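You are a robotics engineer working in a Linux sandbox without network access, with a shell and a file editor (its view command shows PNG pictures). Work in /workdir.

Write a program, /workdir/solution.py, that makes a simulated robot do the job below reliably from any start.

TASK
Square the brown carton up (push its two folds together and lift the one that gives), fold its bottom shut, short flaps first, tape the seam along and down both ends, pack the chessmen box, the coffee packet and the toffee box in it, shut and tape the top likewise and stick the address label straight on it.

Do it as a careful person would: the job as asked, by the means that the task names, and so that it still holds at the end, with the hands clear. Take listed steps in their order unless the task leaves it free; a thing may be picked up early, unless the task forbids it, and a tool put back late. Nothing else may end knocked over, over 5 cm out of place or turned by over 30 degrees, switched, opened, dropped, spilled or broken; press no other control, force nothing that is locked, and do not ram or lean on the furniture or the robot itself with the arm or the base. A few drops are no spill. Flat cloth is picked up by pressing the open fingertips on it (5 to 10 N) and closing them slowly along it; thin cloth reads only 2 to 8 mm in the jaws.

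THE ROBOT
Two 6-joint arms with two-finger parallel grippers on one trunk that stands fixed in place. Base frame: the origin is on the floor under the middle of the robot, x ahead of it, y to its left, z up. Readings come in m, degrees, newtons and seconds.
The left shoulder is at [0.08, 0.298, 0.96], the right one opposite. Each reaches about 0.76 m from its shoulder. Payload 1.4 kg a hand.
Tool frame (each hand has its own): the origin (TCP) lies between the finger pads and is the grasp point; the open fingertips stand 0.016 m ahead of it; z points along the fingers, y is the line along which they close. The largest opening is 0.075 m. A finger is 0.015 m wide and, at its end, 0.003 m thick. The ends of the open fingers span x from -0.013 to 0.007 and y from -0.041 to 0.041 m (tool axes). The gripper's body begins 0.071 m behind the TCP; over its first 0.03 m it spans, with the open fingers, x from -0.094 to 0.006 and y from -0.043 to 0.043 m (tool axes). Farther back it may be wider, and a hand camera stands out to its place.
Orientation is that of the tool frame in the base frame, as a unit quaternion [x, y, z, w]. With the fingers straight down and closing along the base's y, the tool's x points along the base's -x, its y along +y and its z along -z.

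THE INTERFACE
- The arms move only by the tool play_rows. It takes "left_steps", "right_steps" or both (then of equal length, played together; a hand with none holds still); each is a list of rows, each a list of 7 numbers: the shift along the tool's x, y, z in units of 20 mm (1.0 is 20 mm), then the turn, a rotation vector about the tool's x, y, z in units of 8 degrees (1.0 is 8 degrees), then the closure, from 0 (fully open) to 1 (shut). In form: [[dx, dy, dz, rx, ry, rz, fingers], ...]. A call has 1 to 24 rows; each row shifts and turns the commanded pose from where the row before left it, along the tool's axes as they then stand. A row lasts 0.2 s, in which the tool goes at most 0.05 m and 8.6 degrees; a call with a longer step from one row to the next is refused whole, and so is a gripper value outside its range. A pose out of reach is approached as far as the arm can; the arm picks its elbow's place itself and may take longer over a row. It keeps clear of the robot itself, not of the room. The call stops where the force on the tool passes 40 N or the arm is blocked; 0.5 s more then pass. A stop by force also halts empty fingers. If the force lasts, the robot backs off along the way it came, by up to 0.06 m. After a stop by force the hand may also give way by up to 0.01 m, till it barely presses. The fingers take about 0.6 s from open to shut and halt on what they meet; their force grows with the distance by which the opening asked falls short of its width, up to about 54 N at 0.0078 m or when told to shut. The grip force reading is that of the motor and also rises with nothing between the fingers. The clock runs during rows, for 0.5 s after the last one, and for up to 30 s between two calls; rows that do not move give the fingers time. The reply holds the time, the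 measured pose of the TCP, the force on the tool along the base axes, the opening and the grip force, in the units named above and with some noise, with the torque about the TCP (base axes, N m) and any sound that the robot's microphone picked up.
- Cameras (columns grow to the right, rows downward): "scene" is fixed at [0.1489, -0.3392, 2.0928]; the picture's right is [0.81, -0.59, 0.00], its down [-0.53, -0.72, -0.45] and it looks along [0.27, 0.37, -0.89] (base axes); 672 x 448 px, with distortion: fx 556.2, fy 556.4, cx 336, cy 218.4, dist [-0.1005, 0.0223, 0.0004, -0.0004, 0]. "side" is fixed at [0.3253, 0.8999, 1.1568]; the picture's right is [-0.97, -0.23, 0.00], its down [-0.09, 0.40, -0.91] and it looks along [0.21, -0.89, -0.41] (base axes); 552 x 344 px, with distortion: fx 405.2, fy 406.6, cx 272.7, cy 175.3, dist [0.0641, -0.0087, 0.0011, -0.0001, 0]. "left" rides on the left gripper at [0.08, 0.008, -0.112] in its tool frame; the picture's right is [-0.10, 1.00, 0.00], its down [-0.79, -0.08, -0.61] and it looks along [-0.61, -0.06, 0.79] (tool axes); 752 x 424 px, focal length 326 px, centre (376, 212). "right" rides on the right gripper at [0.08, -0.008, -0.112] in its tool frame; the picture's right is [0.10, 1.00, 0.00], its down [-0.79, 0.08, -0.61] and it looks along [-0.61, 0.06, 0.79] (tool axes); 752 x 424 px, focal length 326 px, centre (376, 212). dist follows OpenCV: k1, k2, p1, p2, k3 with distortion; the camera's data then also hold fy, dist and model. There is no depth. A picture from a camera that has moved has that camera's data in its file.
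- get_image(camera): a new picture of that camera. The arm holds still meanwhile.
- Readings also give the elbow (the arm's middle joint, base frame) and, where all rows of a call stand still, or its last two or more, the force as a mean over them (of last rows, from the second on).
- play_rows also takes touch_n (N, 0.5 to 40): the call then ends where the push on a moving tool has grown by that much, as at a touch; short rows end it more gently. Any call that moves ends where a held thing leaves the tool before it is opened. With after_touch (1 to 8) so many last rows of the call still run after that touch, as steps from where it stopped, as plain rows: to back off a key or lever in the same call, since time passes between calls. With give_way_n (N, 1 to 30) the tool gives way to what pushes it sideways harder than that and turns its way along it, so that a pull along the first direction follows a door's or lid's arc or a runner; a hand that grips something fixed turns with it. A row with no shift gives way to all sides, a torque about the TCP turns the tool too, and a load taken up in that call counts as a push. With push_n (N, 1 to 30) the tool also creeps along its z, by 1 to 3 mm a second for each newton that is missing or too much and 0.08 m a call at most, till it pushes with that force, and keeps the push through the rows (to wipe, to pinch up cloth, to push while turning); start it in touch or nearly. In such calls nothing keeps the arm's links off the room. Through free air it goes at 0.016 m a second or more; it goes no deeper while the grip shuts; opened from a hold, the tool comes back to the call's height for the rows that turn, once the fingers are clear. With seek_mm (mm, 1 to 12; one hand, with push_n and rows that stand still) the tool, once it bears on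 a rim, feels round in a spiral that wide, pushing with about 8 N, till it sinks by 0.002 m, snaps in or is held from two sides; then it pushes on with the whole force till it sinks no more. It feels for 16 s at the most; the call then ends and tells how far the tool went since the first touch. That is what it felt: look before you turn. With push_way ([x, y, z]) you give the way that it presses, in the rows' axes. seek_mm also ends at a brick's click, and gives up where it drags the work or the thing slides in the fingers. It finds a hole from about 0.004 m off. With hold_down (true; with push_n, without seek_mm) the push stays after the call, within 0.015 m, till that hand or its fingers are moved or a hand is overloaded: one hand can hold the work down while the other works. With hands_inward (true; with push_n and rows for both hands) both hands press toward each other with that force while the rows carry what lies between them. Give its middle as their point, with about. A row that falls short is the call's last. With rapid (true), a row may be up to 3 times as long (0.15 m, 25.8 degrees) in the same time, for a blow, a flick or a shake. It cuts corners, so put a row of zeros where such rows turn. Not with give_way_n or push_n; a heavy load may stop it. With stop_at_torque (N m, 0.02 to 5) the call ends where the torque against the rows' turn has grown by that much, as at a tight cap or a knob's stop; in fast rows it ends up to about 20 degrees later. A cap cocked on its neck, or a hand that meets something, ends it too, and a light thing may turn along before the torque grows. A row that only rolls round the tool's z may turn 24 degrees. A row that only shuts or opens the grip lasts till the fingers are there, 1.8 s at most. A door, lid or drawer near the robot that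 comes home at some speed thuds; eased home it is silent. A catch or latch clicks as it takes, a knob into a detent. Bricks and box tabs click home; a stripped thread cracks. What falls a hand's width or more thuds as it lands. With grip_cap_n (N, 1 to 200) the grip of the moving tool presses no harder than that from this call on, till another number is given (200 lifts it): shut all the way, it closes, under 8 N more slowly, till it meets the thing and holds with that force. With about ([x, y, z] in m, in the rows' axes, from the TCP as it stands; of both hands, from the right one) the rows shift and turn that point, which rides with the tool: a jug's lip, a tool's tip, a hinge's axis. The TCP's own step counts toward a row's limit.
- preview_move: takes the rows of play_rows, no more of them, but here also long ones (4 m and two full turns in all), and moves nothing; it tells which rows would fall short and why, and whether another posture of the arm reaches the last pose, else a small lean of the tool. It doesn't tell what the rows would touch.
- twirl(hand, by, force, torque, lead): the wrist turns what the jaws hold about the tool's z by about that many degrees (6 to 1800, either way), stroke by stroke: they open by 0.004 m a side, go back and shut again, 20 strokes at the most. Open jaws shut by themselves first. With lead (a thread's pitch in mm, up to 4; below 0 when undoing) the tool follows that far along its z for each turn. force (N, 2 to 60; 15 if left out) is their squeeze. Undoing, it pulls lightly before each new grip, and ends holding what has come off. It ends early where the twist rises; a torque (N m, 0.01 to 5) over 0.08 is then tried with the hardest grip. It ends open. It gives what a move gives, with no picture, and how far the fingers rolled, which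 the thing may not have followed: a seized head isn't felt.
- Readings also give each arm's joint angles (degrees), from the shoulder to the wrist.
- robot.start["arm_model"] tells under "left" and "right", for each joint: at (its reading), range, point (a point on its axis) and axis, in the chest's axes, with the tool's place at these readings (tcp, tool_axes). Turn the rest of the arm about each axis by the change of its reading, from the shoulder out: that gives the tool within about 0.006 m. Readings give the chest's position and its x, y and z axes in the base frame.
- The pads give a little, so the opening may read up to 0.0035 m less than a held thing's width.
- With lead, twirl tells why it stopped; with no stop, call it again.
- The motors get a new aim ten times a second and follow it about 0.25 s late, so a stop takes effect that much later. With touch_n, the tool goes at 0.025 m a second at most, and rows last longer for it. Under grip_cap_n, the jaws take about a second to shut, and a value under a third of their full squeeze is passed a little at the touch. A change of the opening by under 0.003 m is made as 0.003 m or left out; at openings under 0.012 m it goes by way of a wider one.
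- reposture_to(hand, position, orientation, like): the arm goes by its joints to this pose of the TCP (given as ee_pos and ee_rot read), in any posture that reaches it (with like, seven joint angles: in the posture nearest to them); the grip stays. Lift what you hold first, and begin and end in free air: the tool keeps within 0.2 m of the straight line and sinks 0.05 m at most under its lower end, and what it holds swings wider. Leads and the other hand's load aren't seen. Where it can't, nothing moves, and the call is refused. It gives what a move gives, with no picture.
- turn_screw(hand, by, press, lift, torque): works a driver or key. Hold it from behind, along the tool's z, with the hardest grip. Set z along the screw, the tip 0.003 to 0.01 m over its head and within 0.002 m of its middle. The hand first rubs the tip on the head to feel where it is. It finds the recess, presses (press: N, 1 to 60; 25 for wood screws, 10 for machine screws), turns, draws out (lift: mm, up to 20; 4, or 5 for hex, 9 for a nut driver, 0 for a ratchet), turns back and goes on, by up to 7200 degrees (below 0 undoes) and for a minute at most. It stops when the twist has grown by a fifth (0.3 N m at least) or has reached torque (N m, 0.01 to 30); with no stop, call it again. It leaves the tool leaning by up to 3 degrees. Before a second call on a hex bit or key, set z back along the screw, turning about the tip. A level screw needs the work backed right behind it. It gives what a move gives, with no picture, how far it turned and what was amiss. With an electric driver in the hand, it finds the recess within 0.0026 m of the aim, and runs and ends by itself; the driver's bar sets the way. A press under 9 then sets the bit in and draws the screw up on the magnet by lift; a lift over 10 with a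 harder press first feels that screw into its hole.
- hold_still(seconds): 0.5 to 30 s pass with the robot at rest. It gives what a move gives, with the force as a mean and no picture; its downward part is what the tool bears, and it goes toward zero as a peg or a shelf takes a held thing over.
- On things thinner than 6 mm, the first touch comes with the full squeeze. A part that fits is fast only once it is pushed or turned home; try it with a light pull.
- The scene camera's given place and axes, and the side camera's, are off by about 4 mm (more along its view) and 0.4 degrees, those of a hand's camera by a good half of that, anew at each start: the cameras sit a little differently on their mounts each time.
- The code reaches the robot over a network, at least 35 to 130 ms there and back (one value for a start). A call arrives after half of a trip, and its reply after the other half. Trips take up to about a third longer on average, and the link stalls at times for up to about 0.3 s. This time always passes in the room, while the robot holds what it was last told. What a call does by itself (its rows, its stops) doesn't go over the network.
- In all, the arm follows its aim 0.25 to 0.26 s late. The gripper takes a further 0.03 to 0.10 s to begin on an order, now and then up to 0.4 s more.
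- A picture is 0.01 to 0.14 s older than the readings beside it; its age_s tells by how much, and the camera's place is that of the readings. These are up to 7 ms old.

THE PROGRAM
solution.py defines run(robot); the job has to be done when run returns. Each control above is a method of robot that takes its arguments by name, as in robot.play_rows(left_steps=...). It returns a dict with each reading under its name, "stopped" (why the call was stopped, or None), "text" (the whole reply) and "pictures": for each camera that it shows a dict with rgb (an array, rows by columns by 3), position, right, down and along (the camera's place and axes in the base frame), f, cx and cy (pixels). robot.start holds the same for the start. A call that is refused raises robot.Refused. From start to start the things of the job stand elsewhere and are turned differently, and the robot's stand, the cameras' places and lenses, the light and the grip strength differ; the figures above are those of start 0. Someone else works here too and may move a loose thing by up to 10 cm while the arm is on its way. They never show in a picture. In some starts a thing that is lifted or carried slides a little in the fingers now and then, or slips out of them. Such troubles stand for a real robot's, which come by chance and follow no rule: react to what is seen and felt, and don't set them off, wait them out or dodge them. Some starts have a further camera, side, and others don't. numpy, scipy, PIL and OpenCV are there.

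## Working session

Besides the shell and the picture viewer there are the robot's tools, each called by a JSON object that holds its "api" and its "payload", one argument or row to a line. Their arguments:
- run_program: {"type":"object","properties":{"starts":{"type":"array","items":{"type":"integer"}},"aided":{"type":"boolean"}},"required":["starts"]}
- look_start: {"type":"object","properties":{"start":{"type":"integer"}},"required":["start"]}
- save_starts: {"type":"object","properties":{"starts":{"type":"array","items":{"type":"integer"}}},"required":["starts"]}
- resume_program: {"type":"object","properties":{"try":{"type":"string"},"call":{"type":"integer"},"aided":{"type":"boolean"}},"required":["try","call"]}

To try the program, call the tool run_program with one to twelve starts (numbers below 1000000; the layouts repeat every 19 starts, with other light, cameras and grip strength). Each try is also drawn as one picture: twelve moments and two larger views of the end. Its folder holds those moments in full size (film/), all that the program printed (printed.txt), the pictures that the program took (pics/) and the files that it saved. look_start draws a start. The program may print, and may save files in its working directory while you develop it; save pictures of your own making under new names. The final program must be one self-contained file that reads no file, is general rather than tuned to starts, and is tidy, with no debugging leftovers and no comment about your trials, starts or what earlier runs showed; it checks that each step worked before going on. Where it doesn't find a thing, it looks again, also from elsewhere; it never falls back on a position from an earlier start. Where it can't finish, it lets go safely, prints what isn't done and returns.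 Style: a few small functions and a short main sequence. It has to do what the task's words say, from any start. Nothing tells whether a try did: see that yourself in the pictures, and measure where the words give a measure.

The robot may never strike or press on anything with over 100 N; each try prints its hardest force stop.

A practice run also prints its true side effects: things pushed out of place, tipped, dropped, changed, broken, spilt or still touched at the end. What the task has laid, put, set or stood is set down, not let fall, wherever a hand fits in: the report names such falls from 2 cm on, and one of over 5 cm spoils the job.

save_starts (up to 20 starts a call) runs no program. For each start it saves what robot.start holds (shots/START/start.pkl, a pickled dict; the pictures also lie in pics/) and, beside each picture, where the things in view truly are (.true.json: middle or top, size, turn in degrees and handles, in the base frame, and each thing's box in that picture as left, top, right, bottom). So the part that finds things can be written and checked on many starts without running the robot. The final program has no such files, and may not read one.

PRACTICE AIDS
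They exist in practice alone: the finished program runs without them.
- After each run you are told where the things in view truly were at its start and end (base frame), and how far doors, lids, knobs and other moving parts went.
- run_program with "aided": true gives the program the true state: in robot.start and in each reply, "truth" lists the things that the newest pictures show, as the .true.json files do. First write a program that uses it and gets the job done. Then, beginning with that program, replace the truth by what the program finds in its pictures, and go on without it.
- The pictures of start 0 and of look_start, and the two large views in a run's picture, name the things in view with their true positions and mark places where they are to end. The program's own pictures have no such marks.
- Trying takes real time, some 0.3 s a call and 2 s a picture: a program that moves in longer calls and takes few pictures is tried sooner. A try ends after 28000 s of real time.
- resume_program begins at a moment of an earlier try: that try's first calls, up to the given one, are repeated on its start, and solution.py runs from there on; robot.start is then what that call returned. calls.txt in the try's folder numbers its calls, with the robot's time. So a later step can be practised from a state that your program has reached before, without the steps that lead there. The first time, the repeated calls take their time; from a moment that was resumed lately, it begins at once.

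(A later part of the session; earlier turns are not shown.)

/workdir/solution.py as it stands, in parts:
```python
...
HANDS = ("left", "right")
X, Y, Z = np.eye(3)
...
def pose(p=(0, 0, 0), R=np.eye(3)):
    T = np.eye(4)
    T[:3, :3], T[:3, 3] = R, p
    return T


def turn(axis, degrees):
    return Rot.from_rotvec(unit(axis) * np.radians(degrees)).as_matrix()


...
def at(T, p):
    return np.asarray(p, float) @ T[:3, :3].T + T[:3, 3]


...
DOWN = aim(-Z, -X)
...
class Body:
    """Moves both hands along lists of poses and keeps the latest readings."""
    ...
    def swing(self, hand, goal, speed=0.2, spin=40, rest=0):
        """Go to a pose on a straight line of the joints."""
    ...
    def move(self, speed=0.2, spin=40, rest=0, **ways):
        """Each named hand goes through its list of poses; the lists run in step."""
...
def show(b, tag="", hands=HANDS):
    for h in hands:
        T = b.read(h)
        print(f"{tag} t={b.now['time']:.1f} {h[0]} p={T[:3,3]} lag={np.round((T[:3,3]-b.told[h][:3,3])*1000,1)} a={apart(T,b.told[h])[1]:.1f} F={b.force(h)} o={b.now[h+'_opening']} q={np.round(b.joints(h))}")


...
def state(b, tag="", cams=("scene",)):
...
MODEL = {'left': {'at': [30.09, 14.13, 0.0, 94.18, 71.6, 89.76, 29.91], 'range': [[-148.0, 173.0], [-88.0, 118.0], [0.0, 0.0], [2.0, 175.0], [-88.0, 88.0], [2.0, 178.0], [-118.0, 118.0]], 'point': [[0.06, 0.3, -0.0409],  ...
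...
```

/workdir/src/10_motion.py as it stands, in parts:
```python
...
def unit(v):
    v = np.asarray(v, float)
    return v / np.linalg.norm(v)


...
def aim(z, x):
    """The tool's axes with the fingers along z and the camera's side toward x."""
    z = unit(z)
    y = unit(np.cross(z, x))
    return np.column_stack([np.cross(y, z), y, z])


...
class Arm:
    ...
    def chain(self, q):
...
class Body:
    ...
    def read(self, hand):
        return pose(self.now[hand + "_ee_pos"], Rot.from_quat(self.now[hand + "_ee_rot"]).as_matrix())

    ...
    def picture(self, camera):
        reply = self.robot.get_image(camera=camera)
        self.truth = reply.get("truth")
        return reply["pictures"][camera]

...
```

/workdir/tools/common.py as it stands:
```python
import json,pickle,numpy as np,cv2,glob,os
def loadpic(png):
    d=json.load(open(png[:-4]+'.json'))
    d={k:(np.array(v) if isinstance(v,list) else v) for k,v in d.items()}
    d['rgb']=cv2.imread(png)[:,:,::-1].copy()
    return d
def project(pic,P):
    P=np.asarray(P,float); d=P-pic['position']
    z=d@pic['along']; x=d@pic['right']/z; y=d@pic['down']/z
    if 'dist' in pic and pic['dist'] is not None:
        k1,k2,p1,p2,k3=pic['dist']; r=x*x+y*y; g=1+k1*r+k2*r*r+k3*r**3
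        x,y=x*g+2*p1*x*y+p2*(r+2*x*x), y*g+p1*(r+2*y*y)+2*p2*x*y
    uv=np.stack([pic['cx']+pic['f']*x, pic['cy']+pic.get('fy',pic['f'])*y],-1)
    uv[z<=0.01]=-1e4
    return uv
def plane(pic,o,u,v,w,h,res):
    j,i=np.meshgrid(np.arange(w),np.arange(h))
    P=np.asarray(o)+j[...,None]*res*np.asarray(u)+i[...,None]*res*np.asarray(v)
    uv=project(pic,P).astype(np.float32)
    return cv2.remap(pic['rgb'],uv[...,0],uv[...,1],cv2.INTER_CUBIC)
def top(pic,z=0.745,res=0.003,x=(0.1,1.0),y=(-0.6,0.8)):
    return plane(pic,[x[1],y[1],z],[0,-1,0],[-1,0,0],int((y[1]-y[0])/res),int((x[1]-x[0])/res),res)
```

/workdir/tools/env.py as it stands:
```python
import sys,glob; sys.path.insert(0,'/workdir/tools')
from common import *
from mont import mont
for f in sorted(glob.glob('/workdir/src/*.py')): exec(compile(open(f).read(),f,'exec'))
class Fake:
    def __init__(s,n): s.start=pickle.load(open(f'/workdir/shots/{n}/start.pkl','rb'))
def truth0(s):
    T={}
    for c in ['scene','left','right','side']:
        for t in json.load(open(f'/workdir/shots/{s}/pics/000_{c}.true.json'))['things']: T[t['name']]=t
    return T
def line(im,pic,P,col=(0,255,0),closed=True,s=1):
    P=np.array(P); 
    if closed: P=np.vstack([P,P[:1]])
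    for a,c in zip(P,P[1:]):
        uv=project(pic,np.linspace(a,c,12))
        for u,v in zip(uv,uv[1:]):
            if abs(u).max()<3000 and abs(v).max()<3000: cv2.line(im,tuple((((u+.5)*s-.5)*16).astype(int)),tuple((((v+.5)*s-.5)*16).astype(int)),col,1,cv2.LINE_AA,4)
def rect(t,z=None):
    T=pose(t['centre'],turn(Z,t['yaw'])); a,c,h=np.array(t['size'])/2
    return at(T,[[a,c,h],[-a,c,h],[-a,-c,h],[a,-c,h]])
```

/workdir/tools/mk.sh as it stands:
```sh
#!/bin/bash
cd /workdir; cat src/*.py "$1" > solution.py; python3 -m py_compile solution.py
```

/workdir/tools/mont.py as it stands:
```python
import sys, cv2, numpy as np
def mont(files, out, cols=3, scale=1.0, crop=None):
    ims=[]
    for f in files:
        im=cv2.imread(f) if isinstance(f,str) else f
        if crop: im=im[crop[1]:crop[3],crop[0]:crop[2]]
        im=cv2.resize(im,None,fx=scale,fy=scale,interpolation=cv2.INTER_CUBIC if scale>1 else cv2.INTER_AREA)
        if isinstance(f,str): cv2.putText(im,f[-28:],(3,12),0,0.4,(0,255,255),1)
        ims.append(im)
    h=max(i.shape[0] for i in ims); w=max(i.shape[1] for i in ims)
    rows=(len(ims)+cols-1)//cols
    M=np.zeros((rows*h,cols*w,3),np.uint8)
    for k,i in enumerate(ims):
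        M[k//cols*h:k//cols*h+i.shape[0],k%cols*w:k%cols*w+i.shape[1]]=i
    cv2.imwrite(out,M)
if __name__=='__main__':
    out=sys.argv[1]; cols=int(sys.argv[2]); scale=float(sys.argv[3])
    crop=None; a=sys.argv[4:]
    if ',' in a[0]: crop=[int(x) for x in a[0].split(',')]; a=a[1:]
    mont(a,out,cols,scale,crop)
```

```bash
cd /workdir; cat runs/006*/printed.txt | cut -c1-130;  python3 tools/mont.py v/a.png 4 0.9 $(ls runs/006*/pics/*side.png | tail -4)
```

```text
dict_keys(['stopped', 'text', 'time', 'left_ee_pos', 'left_ee_rot', 'left_ft_force', 'left_torque', 'left_opening', 'left_gripper_
dn t=37.7 r p=[ 0.4217 -0.0682  0.763 ] lag=[-0.4  0.2  0.9] a=0.0 F=[ 1.3  1.6 -0.7] o=0.0 q=[27. 43. 99. 22. 82. 29.]
dn t=38.5 r p=[ 0.4216 -0.0686  0.7621] lag=[-0.5 -0.2  1.5] a=0.2 F=[1.  0.2 1.8] o=0.0 q=[27. 43. 99. 22. 82. 29.]
dn t=39.3 r p=[ 0.4218 -0.0682  0.7607] lag=[-0.3  0.2  1.6] a=0.2 F=[-3.  -2.4  1.1] o=0.0 q=[27. 43. 99. 22. 82. 29.]
sq t=40.9 l p=[0.4252 0.3018 0.7553] lag=[0.  1.3 0.2] a=0.2 F=[2.2 2.8 0.3] o=0.0 q=[ 0. 45. 95. 40. 91. -0.]
sq t=40.9 r p=[ 0.422  -0.0668  0.7619] lag=[-0.1 -0.4  0.8] a=0.3 F=[-0.9 -3.1  0. ] o=0.0 q=[27. 43. 99. 22. 82. 29.]
 t=41 C=[0.425, 0.191, 0.742] y=-90.0 t=0 bbf=0 fbf=0 lbf=0 rbf=-0 ftf=0 ltf=0 rtf=-0 bw=178 lw=2 rw=2
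sq t=41.7 l p=[0.4252 0.3013 0.7553] lag=[0.  2.8 0.2] a=0.6 F=[2.6 1.7 0.3] o=0.0 q=[ 0. 45. 95. 40. 91. -0.]
sq t=41.7 r p=[ 0.4218 -0.0663  0.7617] lag=[-0.3 -1.9  0.6] a=0.5 F=[-5.9 -4.4  0.8] o=0.0 q=[27. 43. 98. 23. 82. 29.]
 t=42 C=[0.425, 0.191, 0.742] y=-90.0 t=0 bbf=0 fbf=0 lbf=0 rbf=-0 ftf=0 ltf=0 rtf=-0 bw=178 lw=2 rw=2
sq t=42.5 l p=[0.4253 0.3009 0.7555] lag=[0.1 4.4 0.4] a=1.2 F=[-2.3  2.5  0.7] o=0.0 q=[ 1. 45. 95. 40. 92. -0.]
sq t=42.5 r p=[ 0.4218 -0.0662  0.7616] lag=[-0.3 -3.8  0.5] a=0.8 F=[-0.4 -2.6  0.4] o=0.0 q=[27. 43. 98. 23. 82. 29.]
 t=42 C=[0.425, 0.191, 0.742] y=-90.0 t=0 bbf=0 fbf=0 lbf=0 rbf=-0 ftf=0 ltf=0 rtf=-0 bw=178 lw=2 rw=2
sq t=43.3 l p=[0.4254 0.3006 0.7553] lag=[0.2 6.1 0.2] a=1.6 F=[-1.2  3.4  2.5] o=0.0 q=[ 1. 45. 95. 40. 92. -0.]
sq t=43.3 r p=[ 0.4215 -0.0658  0.7616] lag=[-0.6 -5.4  0.5] a=1.1 F=[-2.1 -4.5  1.4] o=0.0 q=[27. 43. 98. 23. 83. 29.]
 t=43 C=[0.425, 0.191, 0.742] y=-90.0 t=0 bbf=0 fbf=0 lbf=0 rbf=-0 ftf=0 ltf=0 rtf=-0 bw=178 lw=2 rw=2
sq t=44.0 l p=[0.4261 0.3005 0.7557] lag=[0.9 8.  0.6] a=2.0 F=[ 5.3  2.2 -0.8] o=0.0 q=[ 1. 45. 95. 40. 93.  0.]
sq t=44.0 r p=[ 0.4211 -0.0657  0.7614] lag=[-1.  -7.3  0.3] a=1.6 F=[-2.6 -5.2  3.2] o=0.0 q=[28. 43. 97. 24. 83. 30.]
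 t=44 C=[0.425, 0.191, 0.742] y=-90.0 t=0 bbf=0 fbf=0 lbf=0 rbf=-0 ftf=0 ltf=0 rtf=-0 bw=178 lw=2 rw=2
2 t=44.9 l p=[0.4257 0.3002 0.7555] lag=[0.5 7.5 0.4] a=2.5 F=[3.3 3.  0.2] o=0.0 q=[ 1. 45. 96. 39. 92.  0.]
2 t=44.9 r p=[ 0.4194 -0.0662  0.7633] lag=[-2.8 -7.8 -2.8] a=1.8 F=[-2.6 -3.1 -1.1] o=0.0 q=[27. 43. 97. 25. 83. 29.]
2 t=45 C=[0.425, 0.191, 0.742] y=-91.0 t=0 bbf=0 fbf=0 lbf=0 rbf=-0 ftf=0 ltf=0 rtf=-0 bw=178 lw=2 rw=2
4 t=45.6 l p=[0.4257 0.3002 0.7555] lag=[0.5 7.5 0.4] a=2.5 F=[ 2.1  3.2 -0.6] o=0.0 q=[ 1. 45. 96. 39. 92.  0.]
4 t=45.6 r p=[ 0.4198 -0.0659  0.7678] lag=[-2.4 -7.8 -3.3] a=1.8 F=[-0.4 -2.7 -2.6] o=0.0 q=[28. 43. 97. 26. 83. 29.]
4 t=46 C=[0.425, 0.191, 0.743] y=-91.0 t=1 bbf=0 fbf=0 lbf=0 rbf=-0 ftf=0 ltf=0 rtf=-0 bw=178 lw=2 rw=2
10 t=46.6 l p=[0.4256 0.3002 0.7555] lag=[0.4 7.5 0.4] a=2.5 F=[2.9 2.  0.3] o=0.0 q=[ 1. 45. 96. 39. 92.  0.]
10 t=46.6 r p=[ 0.4197 -0.0653  0.7826] lag=[-2.5 -9.1 -3.4] a=2.1 F=[ 0.3 -2.6 -4.9] o=0.0 q=[28. 41. 96. 29. 83. 29.]
10 t=47 C=[0.424, 0.191, 0.748] y=-91.0 t=3 bbf=0 fbf=0 lbf=0 rbf=-0 ftf=0 ltf=0 rtf=-0 bw=178 lw=2 rw=2
20 t=47.8 l p=[0.4256 0.3008 0.7555] lag=[0.4 8.1 0.4] a=2.7 F=[ 2.3  3.4 -0.2] o=0.0 q=[ 1. 45. 96. 39. 93.  0.]
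20 t=47.8 r p=[ 0.4179 -0.0621  0.8059] lag=[ -4.3 -12.7  -4.3] a=3.0 F=[ 0.  -4.5 -2. ] o=0.0 q=[28. 39. 93. 34. 84. 30.]
20 t=48 C=[0.424, 0.192, 0.755] y=-91.0 t=7 bbf=0 fbf=0 lbf=0 rbf=-0 ftf=0 ltf=0 rtf=-0 bw=178 lw=2 rw=2
20 t=48 C=[0.424, 0.192, 0.755] y=-91.0 t=7 bbf=0 fbf=0 lbf=0 rbf=-0 ftf=0 ltf=0 rtf=-0 bw=178 lw=2 rw=2
35 t=49.3 l p=[0.4257 0.3049 0.7558] lag=[ 0.5 12.2  0.7] a=3.8 F=[ 2.5  4.1 -1.5] o=0.0 q=[ 1. 45. 96. 39. 94.  0.]
35 t=49.3 r p=[ 0.4171 -0.051   0.8385] lag=[ -5.1 -19.7  -4.7] a=4.7 F=[-0.6 -7.5 -1.7] o=0.0 q=[30. 38. 87. 42. 86. 31.]
35 t=49 C=[0.424, 0.198, 0.764] y=-91.0 t=12 bbf=0 fbf=0 lbf=0 rbf=-0 ftf=0 ltf=0 rtf=-0 bw=178 lw=2 rw=2
50 t=50.7 l p=[0.4263 0.3113 0.7558] lag=[ 1.1 18.6  0.7] a=5.4 F=[ 3.4  6.7 -0.7] o=0.0 q=[ 1. 45. 96. 39. 95. -0.]
50 t=50.7 r p=[ 0.4139 -0.0352  0.8664] lag=[ -8.3 -30.3  -4. ] a=7.2 F=[ -3.7 -11.1   0.8] o=0.0 q=[33. 38. 79. 51. 88. 33.]
50 t=51 C=[0.423, 0.207, 0.773] y=-92.0 t=16 bbf=0 fbf=0 lbf=0 rbf=-0 ftf=0 ltf=0 rtf=-0 bw=178 lw=2 rw=2
50 t=51 C=[0.423, 0.207, 0.773] y=-92.0 t=16 bbf=0 fbf=0 lbf=0 rbf=-0 ftf=0 ltf=0 rtf=-0 bw=178 lw=2 rw=2
70 t=52.6 l p=[0.4261 0.3229 0.7537] lag=[ 0.9 26.1 -1.9] a=7.4 F=[-2.5  7.4  4.6] o=0.0 q=[-6. 46. 94. 40. 82. -8.]
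70 t=52.6 r p=[ 0.409  -0.0134  0.8896] lag=[-13.2 -53.6  -4.7] a=12.8 F=[ -4.3 -18.4   3.6] o=0.0 q=[37. 44. 64. 64. 93. 37.]
70 t=53 C=[0.423, 0.219, 0.78] y=-93.0 t=20 bbf=0 fbf=0 lbf=0 rbf=-0 ftf=0 ltf=0 rtf=-0 bw=178 lw=2 rw=2
90 t=54.4 l p=[0.4236 0.3264 0.7503] lag=[-1.6 24.5 -4.2] a=7.1 F=[-1.9 12.6 11.5] o=0.0 q=[-14.  52.  88.  48.  63. -18.]
90 t=54.4 r p=[0.4133 0.0778 0.9074] lag=[ -8.9 -13.7   6.3] a=2.6 F=[-4.8 -7.2  4.4] o=0.0 q=[42. 54. 42. 68. 86. 44.]
90 t=54 C=[0.423, 0.213, 0.743] y=-92.0 t=1 bbf=0 lbf=-0 rbf=-0 btf=0 ftf=-0 ltf=0 rtf=-0 bw=100 lw=80 rw=80
90 t=54 C=[0.423, 0.213, 0.743] y=-92.0 t=1 bbf=0 lbf=-0 rbf=-0 btf=0 ftf=-0 ltf=0 rtf=-0 bw=100 lw=80 rw=80
rel t=56 C=[0.427, 0.202, 0.743] y=-91.0 t=1 bbf=0 lbf=-0 rbf=-0 btf=0 ftf=-0 ltf=0 rtf=-0 bw=112 lw=68 rw=68
rel t=59 C=[0.429, 0.187, 0.742] y=-91.0 t=0 bbf=0 fbf=1 lbf=0 rbf=-0 ftf=0 ltf=0 bw=155 lw=25 rw=25
rel t=59 C=[0.429, 0.187, 0.742] y=-91.0 t=0 bbf=0 fbf=1 lbf=0 rbf=-0 ftf=0 ltf=0 bw=155 lw=25 rw=25
                                                                                                                                  
```

View /workdir/v/a.png

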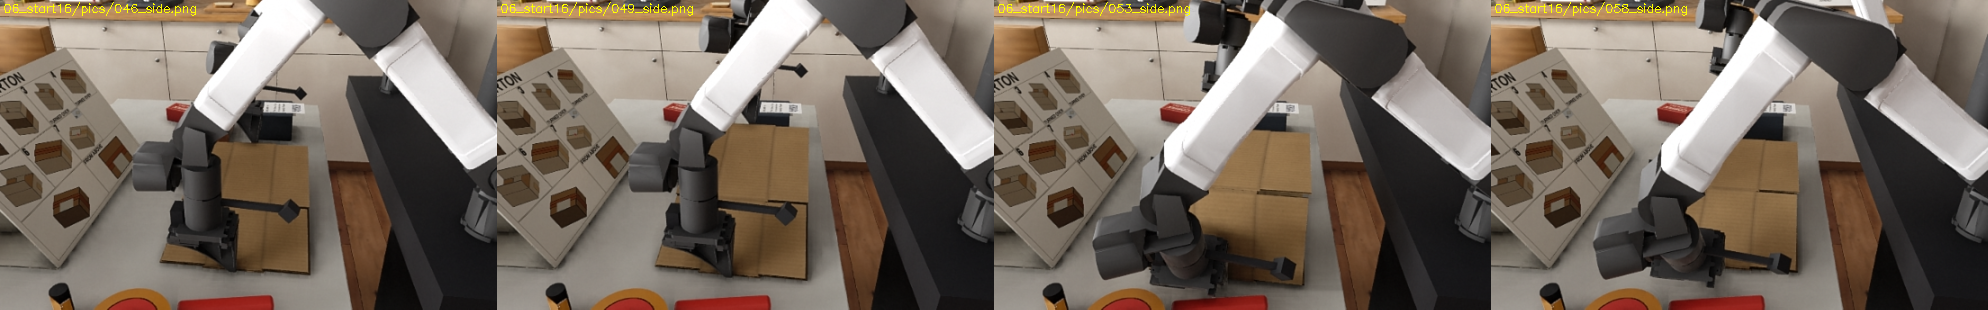

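```bash
cd /workdir
cat > exp/e2.py <<'E'
def tip(p,R,y=0): return pose(np.array(p)-R@(0,y,0.016),R)
def run(robot):
    b=Body(robot,MODEL)
    b.closure.update(left=1,right=0.55)
    RR=turn(X,32)@turn(Y,-5)@DOWN; RL=lambda t: turn(X,-t)@DOWN
    b.swing('left',tip((0.425,0.32,0.8),RL(10))); b.swing('right',tip((0.425,-0.08,0.8),RR,-0.017))
    b.move(left=tip((0.425,0.31,0.755),RL(10)),right=tip((0.425,-0.08,0.755),RR,-0.017))
    for h in HANDS:
        b.move(**{h:pose((0,0,-0.03))@b.told[h]},touch_n=6,speed=0.02); show(b,'touch',[h])
    zl=at(b.told['left'],(0,0,0.016))[2]; zr=at(b.told['right'],(0,-0.017,0.016))[2]; print(zl,zr)
    def poses(th,sq=0,dn=0):
        a=np.radians(th); sh=0.15*(1-np.cos(min(a,np.pi/2)))*0.9; tl=np.clip(th-50,10,55)
        hinge=0.08-sh; away=max(0,th-115)*0.008
        return dict(left=tip((0.425,0.30-sh-sq+min(away,0.13),zl+0.001+max(0,min(away,0.2)-0.08)*1.2),RL(tl)), right=tip((0.425,hinge-(0.15-dn)*np.cos(a)+sq,zr+0.001+(0.15-dn)*np.sin(a)),RR,-0.017))
    for th,sq in ((0,0.0),(0,0.02),(2,0.035),(10,0.045),(25,0.02),(45,0.015),(70,0.01),(90,0.01),(110,0.008),(120,0.006),(130,0.006),(140,0.006),(150,0.006)):
        b.move(**poses(th,sq,np.clip((th-60)/50,0,1)*0.008),speed=0.08); show(b,str(th)); state(b,str(th),()); 
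        if th in (110,150): state(b,str(th),('side',))
    for th in (130,110,100,90,80,70):
        b.move(right=poses(th,0,-0.003 if th>100 else -0.02)['right'],speed=0.08); show(b,str(th),['right']); state(b,str(th),()); 
    robot.hold_still(seconds=10); state(b,'rel',('side','scene'))
    print(' '*3000)
E
tools/mk.sh exp/e2.py
```

```text
(no output)
```

{"api": "run_program", "payload": {
  "starts": [16],
  "aided": true
}}

```text
start 16: the program ran to its end; ended at 45 s after 29 calls; force stops 2, the hardest at 57 N; side effects: none; picture: runs/007_start16/film.png
truly, at the start (base frame, m): brown carton middle [0.425, 0.19, 0.742], turned -90.0 degrees; chessmen box middle [0.528, -0.234, 0.761], turned 90.0 degrees; brown carton inside top [0.38, 0.19, 0.818], turned -90.0 degrees; coffee packet middle [0.655, -0.317, 0.76], turned -19.0 degrees; toffee box middle [0.601, 0.009, 0.757], turned 64.0 degrees; address label middle [0.355, -0.255, 0.815], turned -90.0 degrees; brown carton front bottom flap middle [0.336, 0.19, 0.742], turned to 0.0 degrees (shut 90.0, open 0.0); brown carton back bottom flap middle [0.336, 0.04, 0.751], turned to 0.0 degrees (shut 90.0, open 0.0); brown carton left bottom flap middle [0.34, 0.225, 0.748], turned to 0.0 degrees (shut 90.0, open 0.0); brown carton right bottom flap middle [0.34, 0.005, 0.744], turned to -0.0 degrees (shut 90.0, open 0.0); brown carton back wall middle [0.425, 0.04, 0.751], turned to 178.0 degrees (shut 90.0, open 0.0); brown carton left wall middle [0.425, 0.225, 0.748], turned to 2.0 degrees (shut 90.0, open 0.0); brown carton right wall middle [0.425, 0.005, 0.744], turned to 2.0 degrees (shut 90.0, open 0.0); brown carton front top flap middle [0.514, 0.19, 0.742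], turned to 0.0 degrees (shut 90.0, open 0.0); brown carton back top flap middle [0.514, 0.04, 0.751], turned to 0.0 degrees (shut 90.0, open 0.0); brown carton left top flap middle [0.51, 0.225, 0.748], turned to 0.0 degrees (shut 90.0, open 0.0)
truly, at the end (base frame, m): brown carton middle [0.439, 0.298, 0.742], turned -93.0 degrees; chessmen box middle [0.528, -0.234, 0.761], turned 90.0 degrees; brown carton inside top [0.394, 0.3, 0.819], turned -93.0 degrees; coffee packet middle [0.655, -0.317, 0.76], turned -19.0 degrees; toffee box middle [0.601, 0.009, 0.757], turned 64.0 degrees; address label middle [0.355, -0.255, 0.815], turned -90.0 degrees; brown carton left wall middle [0.44, 0.333, 0.748], turned to 2.0 degrees (shut 90.0, open 0.0); brown carton left bottom flap middle [0.355, 0.337, 0.749], turned to -0.6 degrees (shut 90.0, open 0.0); brown carton front bottom flap middle [0.35, 0.302, 0.742], turned to 0.3 degrees (shut 90.0, open 0.0); brown carton left top flap middle [0.525, 0.329, 0.748], turned to 0.3 degrees (shut 90.0, open 0.0); brown carton front top flap middle [0.527, 0.294, 0.742], turned to -0.0 degrees (shut 90.0, open 0.0); brown carton back wall middle [0.432, 0.148, 0.751], turned to 178.0 degrees (shut 90.0, open 0.0); red tape gun middle [0.51, 0.458, 0.769], turned -1.0 degrees; brown carton back bottom flap middle [0.343, 0.152, 0.751], turned to 0.4 degrees (shut 90.0, open 0.0); label feeder middle [0.381, -0.255, 0.777], turned -90.0 degrees; brown carton back top flap middle [0.52, 0.144, 0.751], turned to 0.3 degrees (shut 90.0, open 0.0)
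truly, parts that move: brown carton front bottom flap turns from 90 (shut) to 0 (open) degrees: 0 at the start, 0 to 0.6 on the way, 0.3 at the end; brown carton back bottom flap turns from 90 (shut) to 0 (open) degrees: 0 at the start, 0 to 0.4 on the way, 0.4 at the end; brown carton left bottom flap turns from 90 (shut) to 0 (open) degrees: 0 at the start, -0.9 to 0.1 on the way, -0.6 at the end; brown carton right bottom flap turns from 90 (shut) to 0 (open) degrees: -0 at the start, -0.1 to -0 on the way, 0 at the end; brown carton back wall turns from 90 (shut) to 0 (open) degrees: 178 at the start, 178 to 178 on the way, 178 at the end; brown carton left wall turns from 90 (shut) to 0 (open) degrees: 2 at the start, 2 to 2.1 on the way, 2 at the end; brown carton right wall turns from 90 (shut) to 0 (open) degrees: 2 at the start, 2 to 2 on the way, 2 at the end; brown carton front top flap turns from 90 (shut) to 0 (open) degrees: 0 at the start, 0 to 0 on the way, -0 at the end
```

```bash
cd /workdir; R=$(ls -d runs/* | tail -1); cat $R/printed.txt | cut -c1-130;  python3 tools/mont.py v/a.png 4 0.9 $(ls $R/pics/*side.png | tail -3)
```

```text
   STOP stopped in row 7 (left hand): touch th
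touch t=8.4 l p=[0.4243 0.3137 0.7537] lag=[0. 0. 0.] a=0.0 F=[1.3 0.3 1.7] o=0.0 q=[-6. 46. 94. 41. 80. -6.]
   STOP stopped in row 7 (right hand): touch t
touch t=10.3 r p=[ 0.4233 -0.0722  0.7623] lag=[0. 0. 0.] a=0.0 F=[ 3.6  0.2 -0.2] o=0.0338 q=[ 19.  45. 101.  17.  62.  25.]
0.7379315027846024 0.7397369736562025
0 t=11.1 l p=[0.4248 0.3042 0.7548] lag=[-0.2  1.4  0.1] a=0.4 F=[ 3.7  0.4 -0.5] o=0.0 q=[-4. 46. 94. 41. 80. -5.]
0 t=11.1 r p=[ 0.4234 -0.0656  0.7624] lag=[-0.2 -1.6 -0.9] a=0.6 F=[-2.1 -1.6  0.9] o=0.0338 q=[ 20.  45. 100.  17.  63.  26.]
0 t=11 C=[0.425, 0.19, 0.742] y=-90.0 t=0 bbf=0 lbf=0 rbf=-0 btf=0 ftf=0 ltf=0 rtf=-0 bw=178 lw=2 rw=2
0 t=12.1 l p=[0.4249 0.2954 0.754 ] lag=[-0.1 12.6 -0.7] a=3.3 F=[2.8 6.5 2.3] o=0.0 q=[-2. 46. 95. 40. 83. -3.]
0 t=12.1 r p=[ 0.4238 -0.0557  0.7614] lag=[  0.2 -11.7  -1.9] a=2.8 F=[ -2.2 -11.   11.5] o=0.0342 q=[22. 46. 98. 19. 66. 28.]
0 t=12 C=[0.425, 0.185, 0.742] y=-90.0 t=0 bbf=0 lbf=0 rbf=-0 btf=0 ftf=0 ltf=0 rtf=-0 bw=178 lw=2 rw=2
2 t=12.9 l p=[0.4253 0.2934 0.7547] lag=[ 0.3 25.7  0. ] a=6.6 F=[ 6.1 11.7  3.6] o=0.0 q=[-0. 45. 96. 39. 86. -2.]
2 t=12.9 r p=[ 0.4236 -0.053   0.7617] lag=[ -0.  -24.   -6.8] a=6.2 F=[ -2.3 -14.6  10.6] o=0.0346 q=[24. 46. 96. 21. 69. 29.]
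2 t=13 C=[0.425, 0.185, 0.742] y=-90.0 t=0 bbf=0 lbf=0 rbf=-0 btf=0 ftf=0 ltf=0 rtf=-0 bw=178 lw=2 rw=2
10 t=13.9 l p=[0.4254 0.2915 0.7549] lag=[ 0.4 35.8  0.2] a=9.5 F=[ 3.1 13.2  5.6] o=0.0 q=[ 1. 45. 96. 39. 89. -1.]
10 t=13.9 r p=[ 0.4211 -0.0514  0.7707] lag=[ -2.5 -32.6 -18.6] a=9.2 F=[  2.3 -11.1  -1.2] o=0.0353 q=[25. 45. 95. 25. 72. 29.]
10 t=14 C=[0.424, 0.185, 0.744] y=-91.0 t=1 bbf=0 lbf=0 rbf=-0 btf=0 ftf=0 ltf=0 rtf=-0 bw=178 lw=2 rw=2
25 t=15.1 l p=[0.4252 0.2904 0.7543] lag=[ 0.2 20.3 -0.4] a=5.9 F=[-4.6  6.3  3. ] o=0.0 q=[-0. 45. 95. 39. 86. -1.]
25 t=15.1 r p=[ 0.4224 -0.0565  0.8167] lag=[ -1.2 -13.9 -10. ] a=4.8 F=[ 1.9 -3.2 -0.3] o=0.0346 q=[23. 39. 96. 29. 68. 28.]
25 t=15 C=[0.425, 0.182, 0.758] y=-91.0 t=8 bbf=0 lbf=0 rbf=-0 btf=0 ftf=0 ltf=0 rtf=-0 bw=178 lw=2 rw=2
45 t=16.3 l p=[0.4259 0.2747 0.7546] lag=[ 0.9 26.5 -0.1] a=7.3 F=[1.4 9.1 4.6] o=0.0 q=[ 3. 45. 96. 39. 87.  1.]
45 t=16.3 r p=[ 0.4221 -0.0554  0.8621] lag=[ -1.5 -10.8  -7.2] a=3.4 F=[ 1.4 -3.3 -1. ] o=0.0342 q=[23. 34. 92. 36. 66. 28.]
45 t=16 C=[0.425, 0.17, 0.774] y=-91.0 t=17 bbf=0 lbf=0 rbf=-0 btf=0 ftf=0 ltf=0 rtf=-0 bw=178 lw=2 rw=2
70 t=17.5 l p=[0.4267 0.2399 0.7529] lag=[ 1.7 33.3 -1.1] a=9.2 F=[ 3.9 14.3 12.7] o=0.0 q=[ 4. 46. 96. 38. 79.  3.]
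70 t=17.5 r p=[ 0.4245 -0.0478  0.8987] lag=[ 0.9 -4.2 -4. ] a=2.0 F=[ 2.4 -0.7 -1.4] o=0.0342 q=[23. 32. 88. 42. 65. 29.]
70 t=18 C=[0.426, 0.142, 0.792] y=-90.0 t=27 bbf=0 lbf=0 rbf=-0 btf=0 ftf=0 ltf=0 rtf=-0 bw=178 lw=2 rw=2
   STOP stopped in row 3 (left hand): the force on the tool passed its limit at 57 N (the readings are from after the stop); the c
90 t=18.6 l p=[0.4245 0.2446 0.7526] lag=[0. 0. 0.] a=0.0 F=[2.6 2.4 6.7] o=0.0 q=[ 3. 46. 96. 38. 77.  0.]
90 t=18.6 r p=[ 0.4244 -0.047   0.9008] lag=[0. 0. 0.] a=0.0 F=[ 0.9 -1.1  1.7] o=0.0349 q=[23. 32. 87. 42. 65. 29.]
90 t=19 C=[0.425, 0.138, 0.794] y=-90.0 t=29 bbf=0 lbf=0 rbf=-0 btf=0 ftf=-0 ltf=0 rtf=-0 bw=178 lw=2 rw=2
   STOP stopped in row 2 (right hand): the held thing left the tool; the commanded pose is now the measured one
110 t=19.7 l p=[0.4247 0.2465 0.7528] lag=[0. 0. 0.] a=0.0 F=[3.7 2.  2.6] o=0.0 q=[ 1. 46. 95. 38. 74. -1.]
110 t=19.7 r p=[ 0.4234 -0.0397  0.9029] lag=[0. 0. 0.] a=0.0 F=[ 3.5 -1.5  1.2] o=0.0335 q=[24. 32. 86. 43. 64. 30.]
110 t=20 C=[0.424, 0.144, 0.795] y=-90.0 t=29 bbf=0 lbf=0 rbf=-0 btf=0 ftf=-0 ltf=0 rtf=-0 bw=178 lw=2 rw=2
110 t=20 C=[0.424, 0.144, 0.795] y=-90.0 t=29 bbf=0 lbf=0 rbf=-0 btf=0 ftf=-0 ltf=0 rtf=-0 bw=178 lw=2 rw=2
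   STOP stopped in row 5 (right hand): the force on the tool passed its limit at 50 N (the readings are from after the stop); the 
120 t=21.2 l p=[0.4234 0.2506 0.7498] lag=[0. 0. 0.] a=0.0 F=[3.5 4.7 4.4] o=0.0 q=[-5. 50. 94. 40. 60. -6.]
120 t=21.2 r p=[ 0.4226 -0.0322  0.9045] lag=[0. 0. 0.] a=0.0 F=[ 3.1 -8.8  9.9] o=0.0346 q=[25. 34. 83. 46. 66. 30.]
120 t=21 C=[0.424, 0.148, 0.796] y=-90.0 t=30 bbf=0 lbf=0 rbf=-0 btf=0 ftf=-0 ltf=0 rtf=-0 bw=178 lw=2 rw=2
130 t=23.0 l p=[0.4286 0.3346 0.752 ] lag=[  3.6  42.5 -44.1] a=17.0 F=[-5.4 11.6 -7. ] o=0.0 q=[-18.  60.  78.  58.  53. -32.]
130 t=23.0 r p=[0.4262 0.045  0.8767] lag=[ 2.6 -3.2  4.7] a=1.0 F=[ -2.5 -21.8  14.3] o=0.0371 q=[32. 43. 76. 38. 66. 38.]
130 t=23 C=[0.431, 0.23, 0.787] y=-90.0 t=24 bbf=0 lbf=0 rbf=-0 btf=0 ftf=-0 ltf=0 rtf=-0 bw=178 lw=2 rw=2
   STOP stopped in row 7 (left hand): the arm was blocked; the commanded pose is now the measured one
140 t=25.3 l p=[0.444  0.3937 0.8108] lag=[0. 0. 0.] a=0.0 F=[ 2.5  0.6 -1. ] o=0.0 q=[-20.  51.  72.  65.  65. -39.]
140 t=25.3 r p=[0.4339 0.0831 0.8858] lag=[0. 0. 0.] a=0.0 F=[-7.6 -5.4 -1. ] o=0.0238 q=[34. 46. 74. 30. 58. 42.]
140 t=25 C=[0.443, 0.294, 0.784] y=-91.0 t=22 bbf=0 lbf=-1 rbf=-0 btf=-0 ltf=0 rtf=0 bw=178 lw=2 rw=2
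150 t=27.5 l p=[0.4257 0.2972 0.903 ] lag=[ 0.7 -4.9 10.9] a=4.0 F=[-0.9 -1.5 -3.3] o=0.0 q=[-19.  50.  70.  86.  36. -31.]
150 t=27.5 r p=[0.4254 0.0757 0.8315] lag=[ 1.8 -4.2 -2.8] a=2.0 F=[-6.2 -5.1  0.5] o=0.0335 q=[36. 49. 74. 32. 70. 43.]
150 t=28 C=[0.439, 0.3, 0.767] y=-93.0 t=13 bbf=0 fbf=1 lbf=-1 rbf=-0 btf=-0 ftf=0 rtf=0 bw=178 lw=2 rw=2
150 t=28 C=[0.439, 0.3, 0.767] y=-93.0 t=13 bbf=0 fbf=1 lbf=-1 rbf=-0 btf=-0 ftf=0 rtf=0 bw=178 lw=2 rw=2
130 t=29.0 r p=[0.4251 0.0466 0.8762] lag=[ 1.5 -2.7 -4.3] a=2.1 F=[ 0.8  0.9 -2.2] o=0.0331 q=[34. 42. 76. 38. 69. 40.]
130 t=29 C=[0.439, 0.298, 0.742] y=-93.0 t=0 bbf=0 fbf=0 lbf=-1 rbf=0 btf=0 ltf=0 rtf=0 bw=178 lw=2 rw=2
110 t=30.4 r p=[0.4243 0.002  0.9043] lag=[ 0.7 -1.3 -2.7] a=2.1 F=[4.  2.1 0.2] o=0.0331 q=[29. 35. 81. 42. 67. 35.]
110 t=30 C=[0.439, 0.298, 0.742] y=-93.0 t=0 fbf=0 lbf=-1 rbf=0 ftf=-0 ltf=0 rtf=0 bw=178 lw=2 rw=2
100 t=31.6 r p=[ 0.423  -0.0207  0.9283] lag=[-0.6 -1.2 -2.4] a=2.1 F=[ 0.7  1.3 -1.2] o=0.0331 q=[26. 32. 81. 47. 66. 33.]
100 t=32 C=[0.439, 0.298, 0.742] y=-93.0 t=0 bbf=0 fbf=0 lbf=-1 btf=0 ftf=-0 ltf=0 bw=178 lw=2 rw=2
90 t=32.6 r p=[ 0.4234 -0.0501  0.9321] lag=[-0.2 -1.1 -1.2] a=2.1 F=[ 4.3  1.2 -0.9] o=0.0331 q=[23. 29. 84. 48. 65. 29.]
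90 t=33 C=[0.439, 0.298, 0.742] y=-93.0 t=0 bbf=0 fbf=0 lbf=-1 btf=0 ftf=-0 ltf=0 bw=178 lw=2 rw=2
80 t=33.4 r p=[ 0.4221 -0.0561  0.9293] lag=[-1.5 -1.  -1.4] a=2.1 F=[5.1 1.4 0.3] o=0.0331 q=[22. 29. 85. 48. 65. 28.]
80 t=33 C=[0.439, 0.298, 0.742] y=-93.0 t=0 bbf=0 fbf=0 lbf=-1 btf=0 ftf=-0 ltf=0 bw=178 lw=2
70 t=34.2 r p=[ 0.4226 -0.0621  0.9226] lag=[-1.  -1.1 -0.4] a=2.1 F=[2.5 0.6 0.8] o=0.0331 q=[21. 29. 86. 46. 65. 28.]
70 t=34 C=[0.439, 0.298, 0.742] y=-93.0 t=0 bbf=0 fbf=0 lbf=-1 btf=0 ftf=-0 ltf=0 bw=178 lw=2
rel t=34 C=[0.439, 0.298, 0.742] y=-93.0 t=0 bbf=0 fbf=0 lbf=-1 btf=0 ftf=-0 ltf=0 bw=178 lw=2
                                                                                                                                  
```

```bash
cd /workdir; cat >> src/90_debug.py <<'E'


import pickle


class Logged:
    """Counts and records the calls."""

    def __init__(self, robot, first=0):
        self.robot, self.start, self.Refused, self.n, self.log, self.body = robot, robot.start, robot.Refused, first, [], None

    def __getattr__(self, name):
        def call(**k):
            r = getattr(self.robot, name)(**k)
            self.n += 1
            self.log.append(dict(n=self.n, name=name, told={h: self.body.told[h].copy() for h in HANDS} if self.body else None, args={a: v for a, v in k.items() if "steps" not in a}, **{a: v for a, v in r.items() if a not in ("pictures", "text")}))
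            return r
        return call

    def save(self):
        pickle.dump(self.log, open("log.pkl", "wb"))
E
python3 - <<'E'
exec(open('/workdir/tools/env.py').read())
b=Body(Fake(16)); rng=np.random.default_rng(0); out={}
for h in HANDS:
    A=b.arm[h]; L=[]
    while len(L)<16:
        q=rng.uniform([-30,-10,30,0,50,-100],[70,70,140,84,130,100])
        T=A.chain(q)[0]; C=T@pose([0.08, 0, -0.112], aim([-0.45, 0, 0.89], X))
        d=np.array([0.425,0.115,0.745])-C[:3,3]
        if 0.88<T[2,3] and 0.22<T[0,3]<0.55 and 0.26<np.linalg.norm(d)<0.42 and unit(d)@C[:3,2]>0.975 and C[2,3]>0.9 and C[0,3]>0.2: L.append(np.round(q))
    L.sort(key=lambda q:q[5]); out[h]=[q.tolist() for q in L]; print(np.array(L).T)
open('exp/e3.py','w').write('Q='+repr(out)+'''
def run(robot):
    robot=Logged(robot); b=robot.body=Body(robot)
    b.closure.update(left=1,right=1)
    park={'left':pose((0.25,0.5,0.98),DOWN),'right':pose((0.25,-0.45,0.98),DOWN)}
    b.swing('right',park['right'])
    for h in HANDS:
        for q in Q[h]:
            b.swing(h,b.arm[h].chain(np.array(q))[0],rest=1); b.picture(h)
        b.swing(h,park[h])
    b.picture('scene')
    robot.save(); print(' '*3000)
''')
E
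tools/mk.sh exp/e3.py
```

```text
[[ 14.  51.   2.  44.  38.  58.  39.  42.   1.  41.   9.  54.  11.  38. -15.   5.]
 [ 29.  22.  11.  26.  -7.  -4.   0.  36.   4.  32.  22.  43.  -6.  29.  16.  -8.]
 [ 90.  93. 106.  86. 118. 121. 114.  86. 101.  86.  94.  68. 136.  85. 111. 126.]
 [ 58.  69.  66.  66.  50.  45.  55.  68.  68.  70.  65.  82.  26.  72.  51.  33.]
 [ 81. 126.  79. 110. 116. 121. 108. 112.  73. 103.  79. 123.  57. 100.  52.  54.]
 [-93. -91. -58. -36. -32. -29. -26. -12.  -3.  24.  33.  34.  55.  61.  94. 100.]]
[[ 58.  22.  34.  61.  42.  35.  45.  34.  56.  58.  31.  50.  25.  37.  55.  23.]
 [ 20.  43.  27.   7.  12.  44.  28.  19.  34.  44.  42.  34.  15.  24.  42.  59.]
 [116.  65.  81. 118.  94.  44.  72.  93.  58.  43.  61.  81. 119.  74.  48.  43.]
 [  2.  70.  57.  30.  44.  83.  70.  58.  74.  83.  83.  44.  12.  63.  70.  83.]
 [109.  63.  71. 114.  84.  87.  75.  59. 102. 108.  61. 100.  56.  74.  91.  54.]
 [-72. -70. -66. -61. -53. -29. -17.   1.  20.  32.  32.  34.  39.  46.  67.  94.]]
```

{"api": "run_program", "payload": {
  "starts": [16,35,54]
}}

```text
start 16: the program ran to its end; ended at 81 s after 68 calls; force stops 0; side effects: none; picture: runs/008_start16/film.png
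truly, at the start (base frame, m): brown carton middle [0.425, 0.19, 0.742], turned -90.0 degrees; chessmen box middle [0.528, -0.234, 0.761], turned 90.0 degrees; brown carton inside top [0.38, 0.19, 0.818], turned -90.0 degrees; coffee packet middle [0.655, -0.317, 0.76], turned -19.0 degrees; toffee box middle [0.601, 0.009, 0.757], turned 64.0 degrees; address label middle [0.355, -0.255, 0.815], turned -90.0 degrees; brown carton front bottom flap middle [0.336, 0.19, 0.742], turned to 0.0 degrees (shut 90.0, open 0.0); brown carton back bottom flap middle [0.336, 0.04, 0.751], turned to 0.0 degrees (shut 90.0, open 0.0); brown carton left bottom flap middle [0.34, 0.225, 0.748], turned to 0.0 degrees (shut 90.0, open 0.0); brown carton right bottom flap middle [0.34, 0.005, 0.744], turned to -0.0 degrees (shut 90.0, open 0.0); brown carton back wall middle [0.425, 0.04, 0.751], turned to 178.0 degrees (shut 90.0, open 0.0); brown carton left wall middle [0.425, 0.225, 0.748], turned to 2.0 degrees (shut 90.0, open 0.0); brown carton right wall middle [0.425, 0.005, 0.744], turned to 2.0 degrees (shut 90.0, open 0.0); brown carton front top flap middle [0.514, 0.19, 0.742], turned to 0.0 degrees (shut 90.0, open 0.0); brown carton back top flap middle [0.514, 0.04, 0.751], turned to 0.0 degrees (shut 90.0, open 0.0); brown carton left top flap middle [0.51, 0.225, 0.748], turned to 0.0 degrees (shut 90.0, open 0.0)
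truly, at the end (base frame, m): brown carton middle [0.425, 0.19, 0.742], turned -90.0 degrees; chessmen box middle [0.528, -0.234, 0.761], turned 90.0 degrees; brown carton inside top [0.38, 0.19, 0.818], turned -90.0 degrees; coffee packet middle [0.655, -0.317, 0.76], turned -19.0 degrees; toffee box middle [0.601, 0.009, 0.757], turned 64.0 degrees; address label middle [0.355, -0.255, 0.815], turned -90.0 degrees; label feeder middle [0.381, -0.255, 0.777], turned -90.0 degrees; red tape gun middle [0.504, 0.439, 0.769], turned 10.0 degrees; brown carton left bottom flap middle [0.34, 0.225, 0.748], turned to 0.0 degrees (shut 90.0, open 0.0); brown carton left wall middle [0.425, 0.225, 0.748], turned to 2.0 degrees (shut 90.0, open 0.0); brown carton front bottom flap middle [0.336, 0.19, 0.742], turned to 0.0 degrees (shut 90.0, open 0.0); brown carton left top flap middle [0.51, 0.225, 0.748], turned to 0.0 degrees (shut 90.0, open 0.0)
truly, parts that move: brown carton front bottom flap turns from 90 (shut) to 0 (open) degrees: 0 at the start, 0 to 0 on the way, 0 at the end; brown carton back bottom flap turns from 90 (shut) to 0 (open) degrees: 0 at the start, 0 to 0 on the way, 0 at the end; brown carton left bottom flap turns from 90 (shut) to 0 (open) degrees: 0 at the start, 0 to 0 on the way, 0 at the end; brown carton right bottom flap turns from 90 (shut) to 0 (open) degrees: -0 at the start, -0 to -0 on the way, -0 at the end; brown carton back wall turns from 90 (shut) to 0 (open) degrees: 178 at the start, 178 to 178 on the way, 178 at the end; brown carton left wall turns from 90 (shut) to 0 (open) degrees: 2 at the start, 2 to 2 on the way, 2 at the end; brown carton right wall turns from 90 (shut) to 0 (open) degrees: 2 at the start, 2 to 2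 on the way, 2 at the end; brown carton front top flap turns from 90 (shut) to 0 (open) degrees: 0 at the start, 0 to 0 on the way, 0 at the end

start 35: the program ran to its end; ended at 84 s after 68 calls; force stops 0; side effects: none; picture: runs/008_start35/film.png
truly, at the start (base frame, m): brown carton middle [0.425, 0.19, 0.742], turned -90.0 degrees; chessmen box middle [0.528, -0.234, 0.761], turned 90.0 degrees; brown carton inside top [0.38, 0.19, 0.818], turned -90.0 degrees; coffee packet middle [0.655, -0.317, 0.76], turned -19.0 degrees; toffee box middle [0.601, 0.009, 0.757], turned 64.0 degrees; address label middle [0.355, -0.255, 0.815], turned -90.0 degrees; brown carton left bottom flap middle [0.34, 0.225, 0.748], turned to 0.0 degrees (shut 90.0, open 0.0); brown carton front bottom flap middle [0.336, 0.19, 0.742], turned to 0.0 degrees (shut 90.0, open 0.0); brown carton left wall middle [0.425, 0.225, 0.748], turned to 2.0 degrees (shut 90.0, open 0.0); brown carton back bottom flap middle [0.336, 0.04, 0.751], turned to 0.0 degrees (shut 90.0, open 0.0); brown carton back wall middle [0.425, 0.04, 0.751], turned to 178.0 degrees (shut 90.0, open 0.0); brown carton left top flap middle [0.51, 0.225, 0.748], turned to 0.0 degrees (shut 90.0, open 0.0); brown carton front top flap middle [0.514, 0.19, 0.742], turned to 0.0 degrees (shut 90.0, open 0.0); brown carton right bottom flap middle [0.34, 0.005, 0.744], turned to -0.0 degrees (shut 90.0, open 0.0); brown carton right wall middle [0.425, 0.005, 0.744], turned to 2.0 degrees (shut 90.0, open 0.0); label feeder middle [0.381, -0.255, 0.777], turned -90.0 degrees
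truly, at the end (base frame, m): brown carton middle [0.425, 0.19, 0.742], turned -90.0 degrees; chessmen box middle [0.528, -0.234, 0.761], turned 90.0 degrees; brown carton inside top [0.38, 0.19, 0.818], turned -90.0 degrees; coffee packet middle [0.655, -0.317, 0.76], turned -19.0 degrees; toffee box middle [0.601, 0.009, 0.757], turned 64.0 degrees; address label middle [0.355, -0.255, 0.815], turned -90.0 degrees; label feeder middle [0.381, -0.255, 0.777], turned -90.0 degrees; red tape gun middle [0.504, 0.439, 0.769], turned 10.0 degrees; brown carton left bottom flap middle [0.34, 0.225, 0.748], turned to 0.0 degrees (shut 90.0, open 0.0); brown carton left wall middle [0.425, 0.225, 0.748], turned to 2.0 degrees (shut 90.0, open 0.0); brown carton front bottom flap middle [0.336, 0.19, 0.742], turned to 0.0 degrees (shut 90.0, open 0.0); brown carton left top flap middle [0.51, 0.225, 0.748], turned to 0.0 degrees (shut 90.0, open 0.0)
truly, parts that move: brown carton left bottom flap turns from 90 (shut) to 0 (open) degrees: 0 at the start, 0 to 0 on the way, 0 at the end; brown carton front bottom flap turns from 90 (shut) to 0 (open) degrees: 0 at the start, 0 to 0 on the way, 0 at the end; brown carton left wall turns from 90 (shut) to 0 (open) degrees: 2 at the start, 2 to 2 on the way, 2 at the end; brown carton back bottom flap turns from 90 (shut) to 0 (open) degrees: 0 at the start, 0 to 0 on the way, 0 at the end; brown carton back wall turns from 90 (shut) to 0 (open) degrees: 178 at the start, 178 to 178 on the way, 178 at the end; brown carton left top flap turns from 90 (shut) to 0 (open) degrees: 0 at the start, 0 to 0 on the way, 0 at the end; brown carton front top flap turns from 90 (shut) to 0 (open) degrees: 0 at the start, 0 to 0 on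 the way, 0 at the end; brown carton right bottom flap turns from 90 (shut) to 0 (open) degrees: -0 at the start, -0 to -0 on the way, -0 at the end

start 54: the program ran to its end; ended at 80 s after 68 calls; force stops 0; side effects: none; picture: runs/008_start54/film.png
truly, at the start (base frame, m): brown carton middle [0.425, 0.19, 0.742], turned -90.0 degrees; chessmen box middle [0.528, -0.234, 0.761], turned 90.0 degrees; brown carton inside top [0.38, 0.19, 0.818], turned -90.0 degrees; coffee packet middle [0.655, -0.317, 0.76], turned -19.0 degrees; toffee box middle [0.601, 0.009, 0.757], turned 64.0 degrees; address label middle [0.355, -0.255, 0.815], turned -90.0 degrees; brown carton front bottom flap middle [0.336, 0.19, 0.742], turned to 0.0 degrees (shut 90.0, open 0.0); brown carton back bottom flap middle [0.336, 0.04, 0.751], turned to 0.0 degrees (shut 90.0, open 0.0); brown carton left bottom flap middle [0.34, 0.225, 0.748], turned to 0.0 degrees (shut 90.0, open 0.0); brown carton right bottom flap middle [0.34, 0.005, 0.744], turned to -0.0 degrees (shut 90.0, open 0.0); brown carton back wall middle [0.425, 0.04, 0.751], turned to 178.0 degrees (shut 90.0, open 0.0); brown carton left wall middle [0.425, 0.225, 0.748], turned to 2.0 degrees (shut 90.0, open 0.0); brown carton right wall middle [0.425, 0.005, 0.744], turned to 2.0 degrees (shut 90.0, open 0.0); brown carton front top flap middle [0.514, 0.19, 0.742], turned to 0.0 degrees (shut 90.0, open 0.0); brown carton left top flap middle [0.51, 0.225, 0.748], turned to 0.0 degrees (shut 90.0, open 0.0); brown carton back top flap middle [0.514, 0.04, 0.751], turned to 0.0 degrees (shut 90.0, open 0.0)
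truly, at the end (base frame, m): brown carton middle [0.425, 0.19, 0.742], turned -90.0 degrees; chessmen box middle [0.528, -0.234, 0.761], turned 90.0 degrees; brown carton inside top [0.38, 0.19, 0.818], turned -90.0 degrees; coffee packet middle [0.655, -0.317, 0.76], turned -19.0 degrees; toffee box middle [0.601, 0.009, 0.757], turned 64.0 degrees; address label middle [0.355, -0.255, 0.815], turned -90.0 degrees; label feeder middle [0.381, -0.255, 0.777], turned -90.0 degrees; red tape gun middle [0.504, 0.439, 0.769], turned 10.0 degrees; brown carton left bottom flap middle [0.34, 0.225, 0.748], turned to 0.0 degrees (shut 90.0, open 0.0); brown carton left wall middle [0.425, 0.225, 0.748], turned to 2.0 degrees (shut 90.0, open 0.0); brown carton front bottom flap middle [0.336, 0.19, 0.742], turned to 0.0 degrees (shut 90.0, open 0.0); brown carton left top flap middle [0.51, 0.225, 0.748], turned to 0.0 degrees (shut 90.0, open 0.0)
truly, parts that move: brown carton front bottom flap turns from 90 (shut) to 0 (open) degrees: 0 at the start, 0 to 0 on the way, 0 at the end; brown carton back bottom flap turns from 90 (shut) to 0 (open) degrees: 0 at the start, 0 to 0 on the way, 0 at the end; brown carton left bottom flap turns from 90 (shut) to 0 (open) degrees: 0 at the start, 0 to 0 on the way, 0 at the end; brown carton right bottom flap turns from 90 (shut) to 0 (open) degrees: -0 at the start, -0 to -0 on the way, -0 at the end; brown carton back wall turns from 90 (shut) to 0 (open) degrees: 178 at the start, 178 to 178 on the way, 178 at the end; brown carton left wall turns from 90 (shut) to 0 (open) degrees: 2 at the start, 2 to 2 on the way, 2 at the end; brown carton right wall turns from 90 (shut) to 0 (open) degrees: 2 at the start, 2 to 2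 on the way, 2 at the end; brown carton front top flap turns from 90 (shut) to 0 (open) degrees: 0 at the start, 0 to 0 on the way, 0 at the end
```

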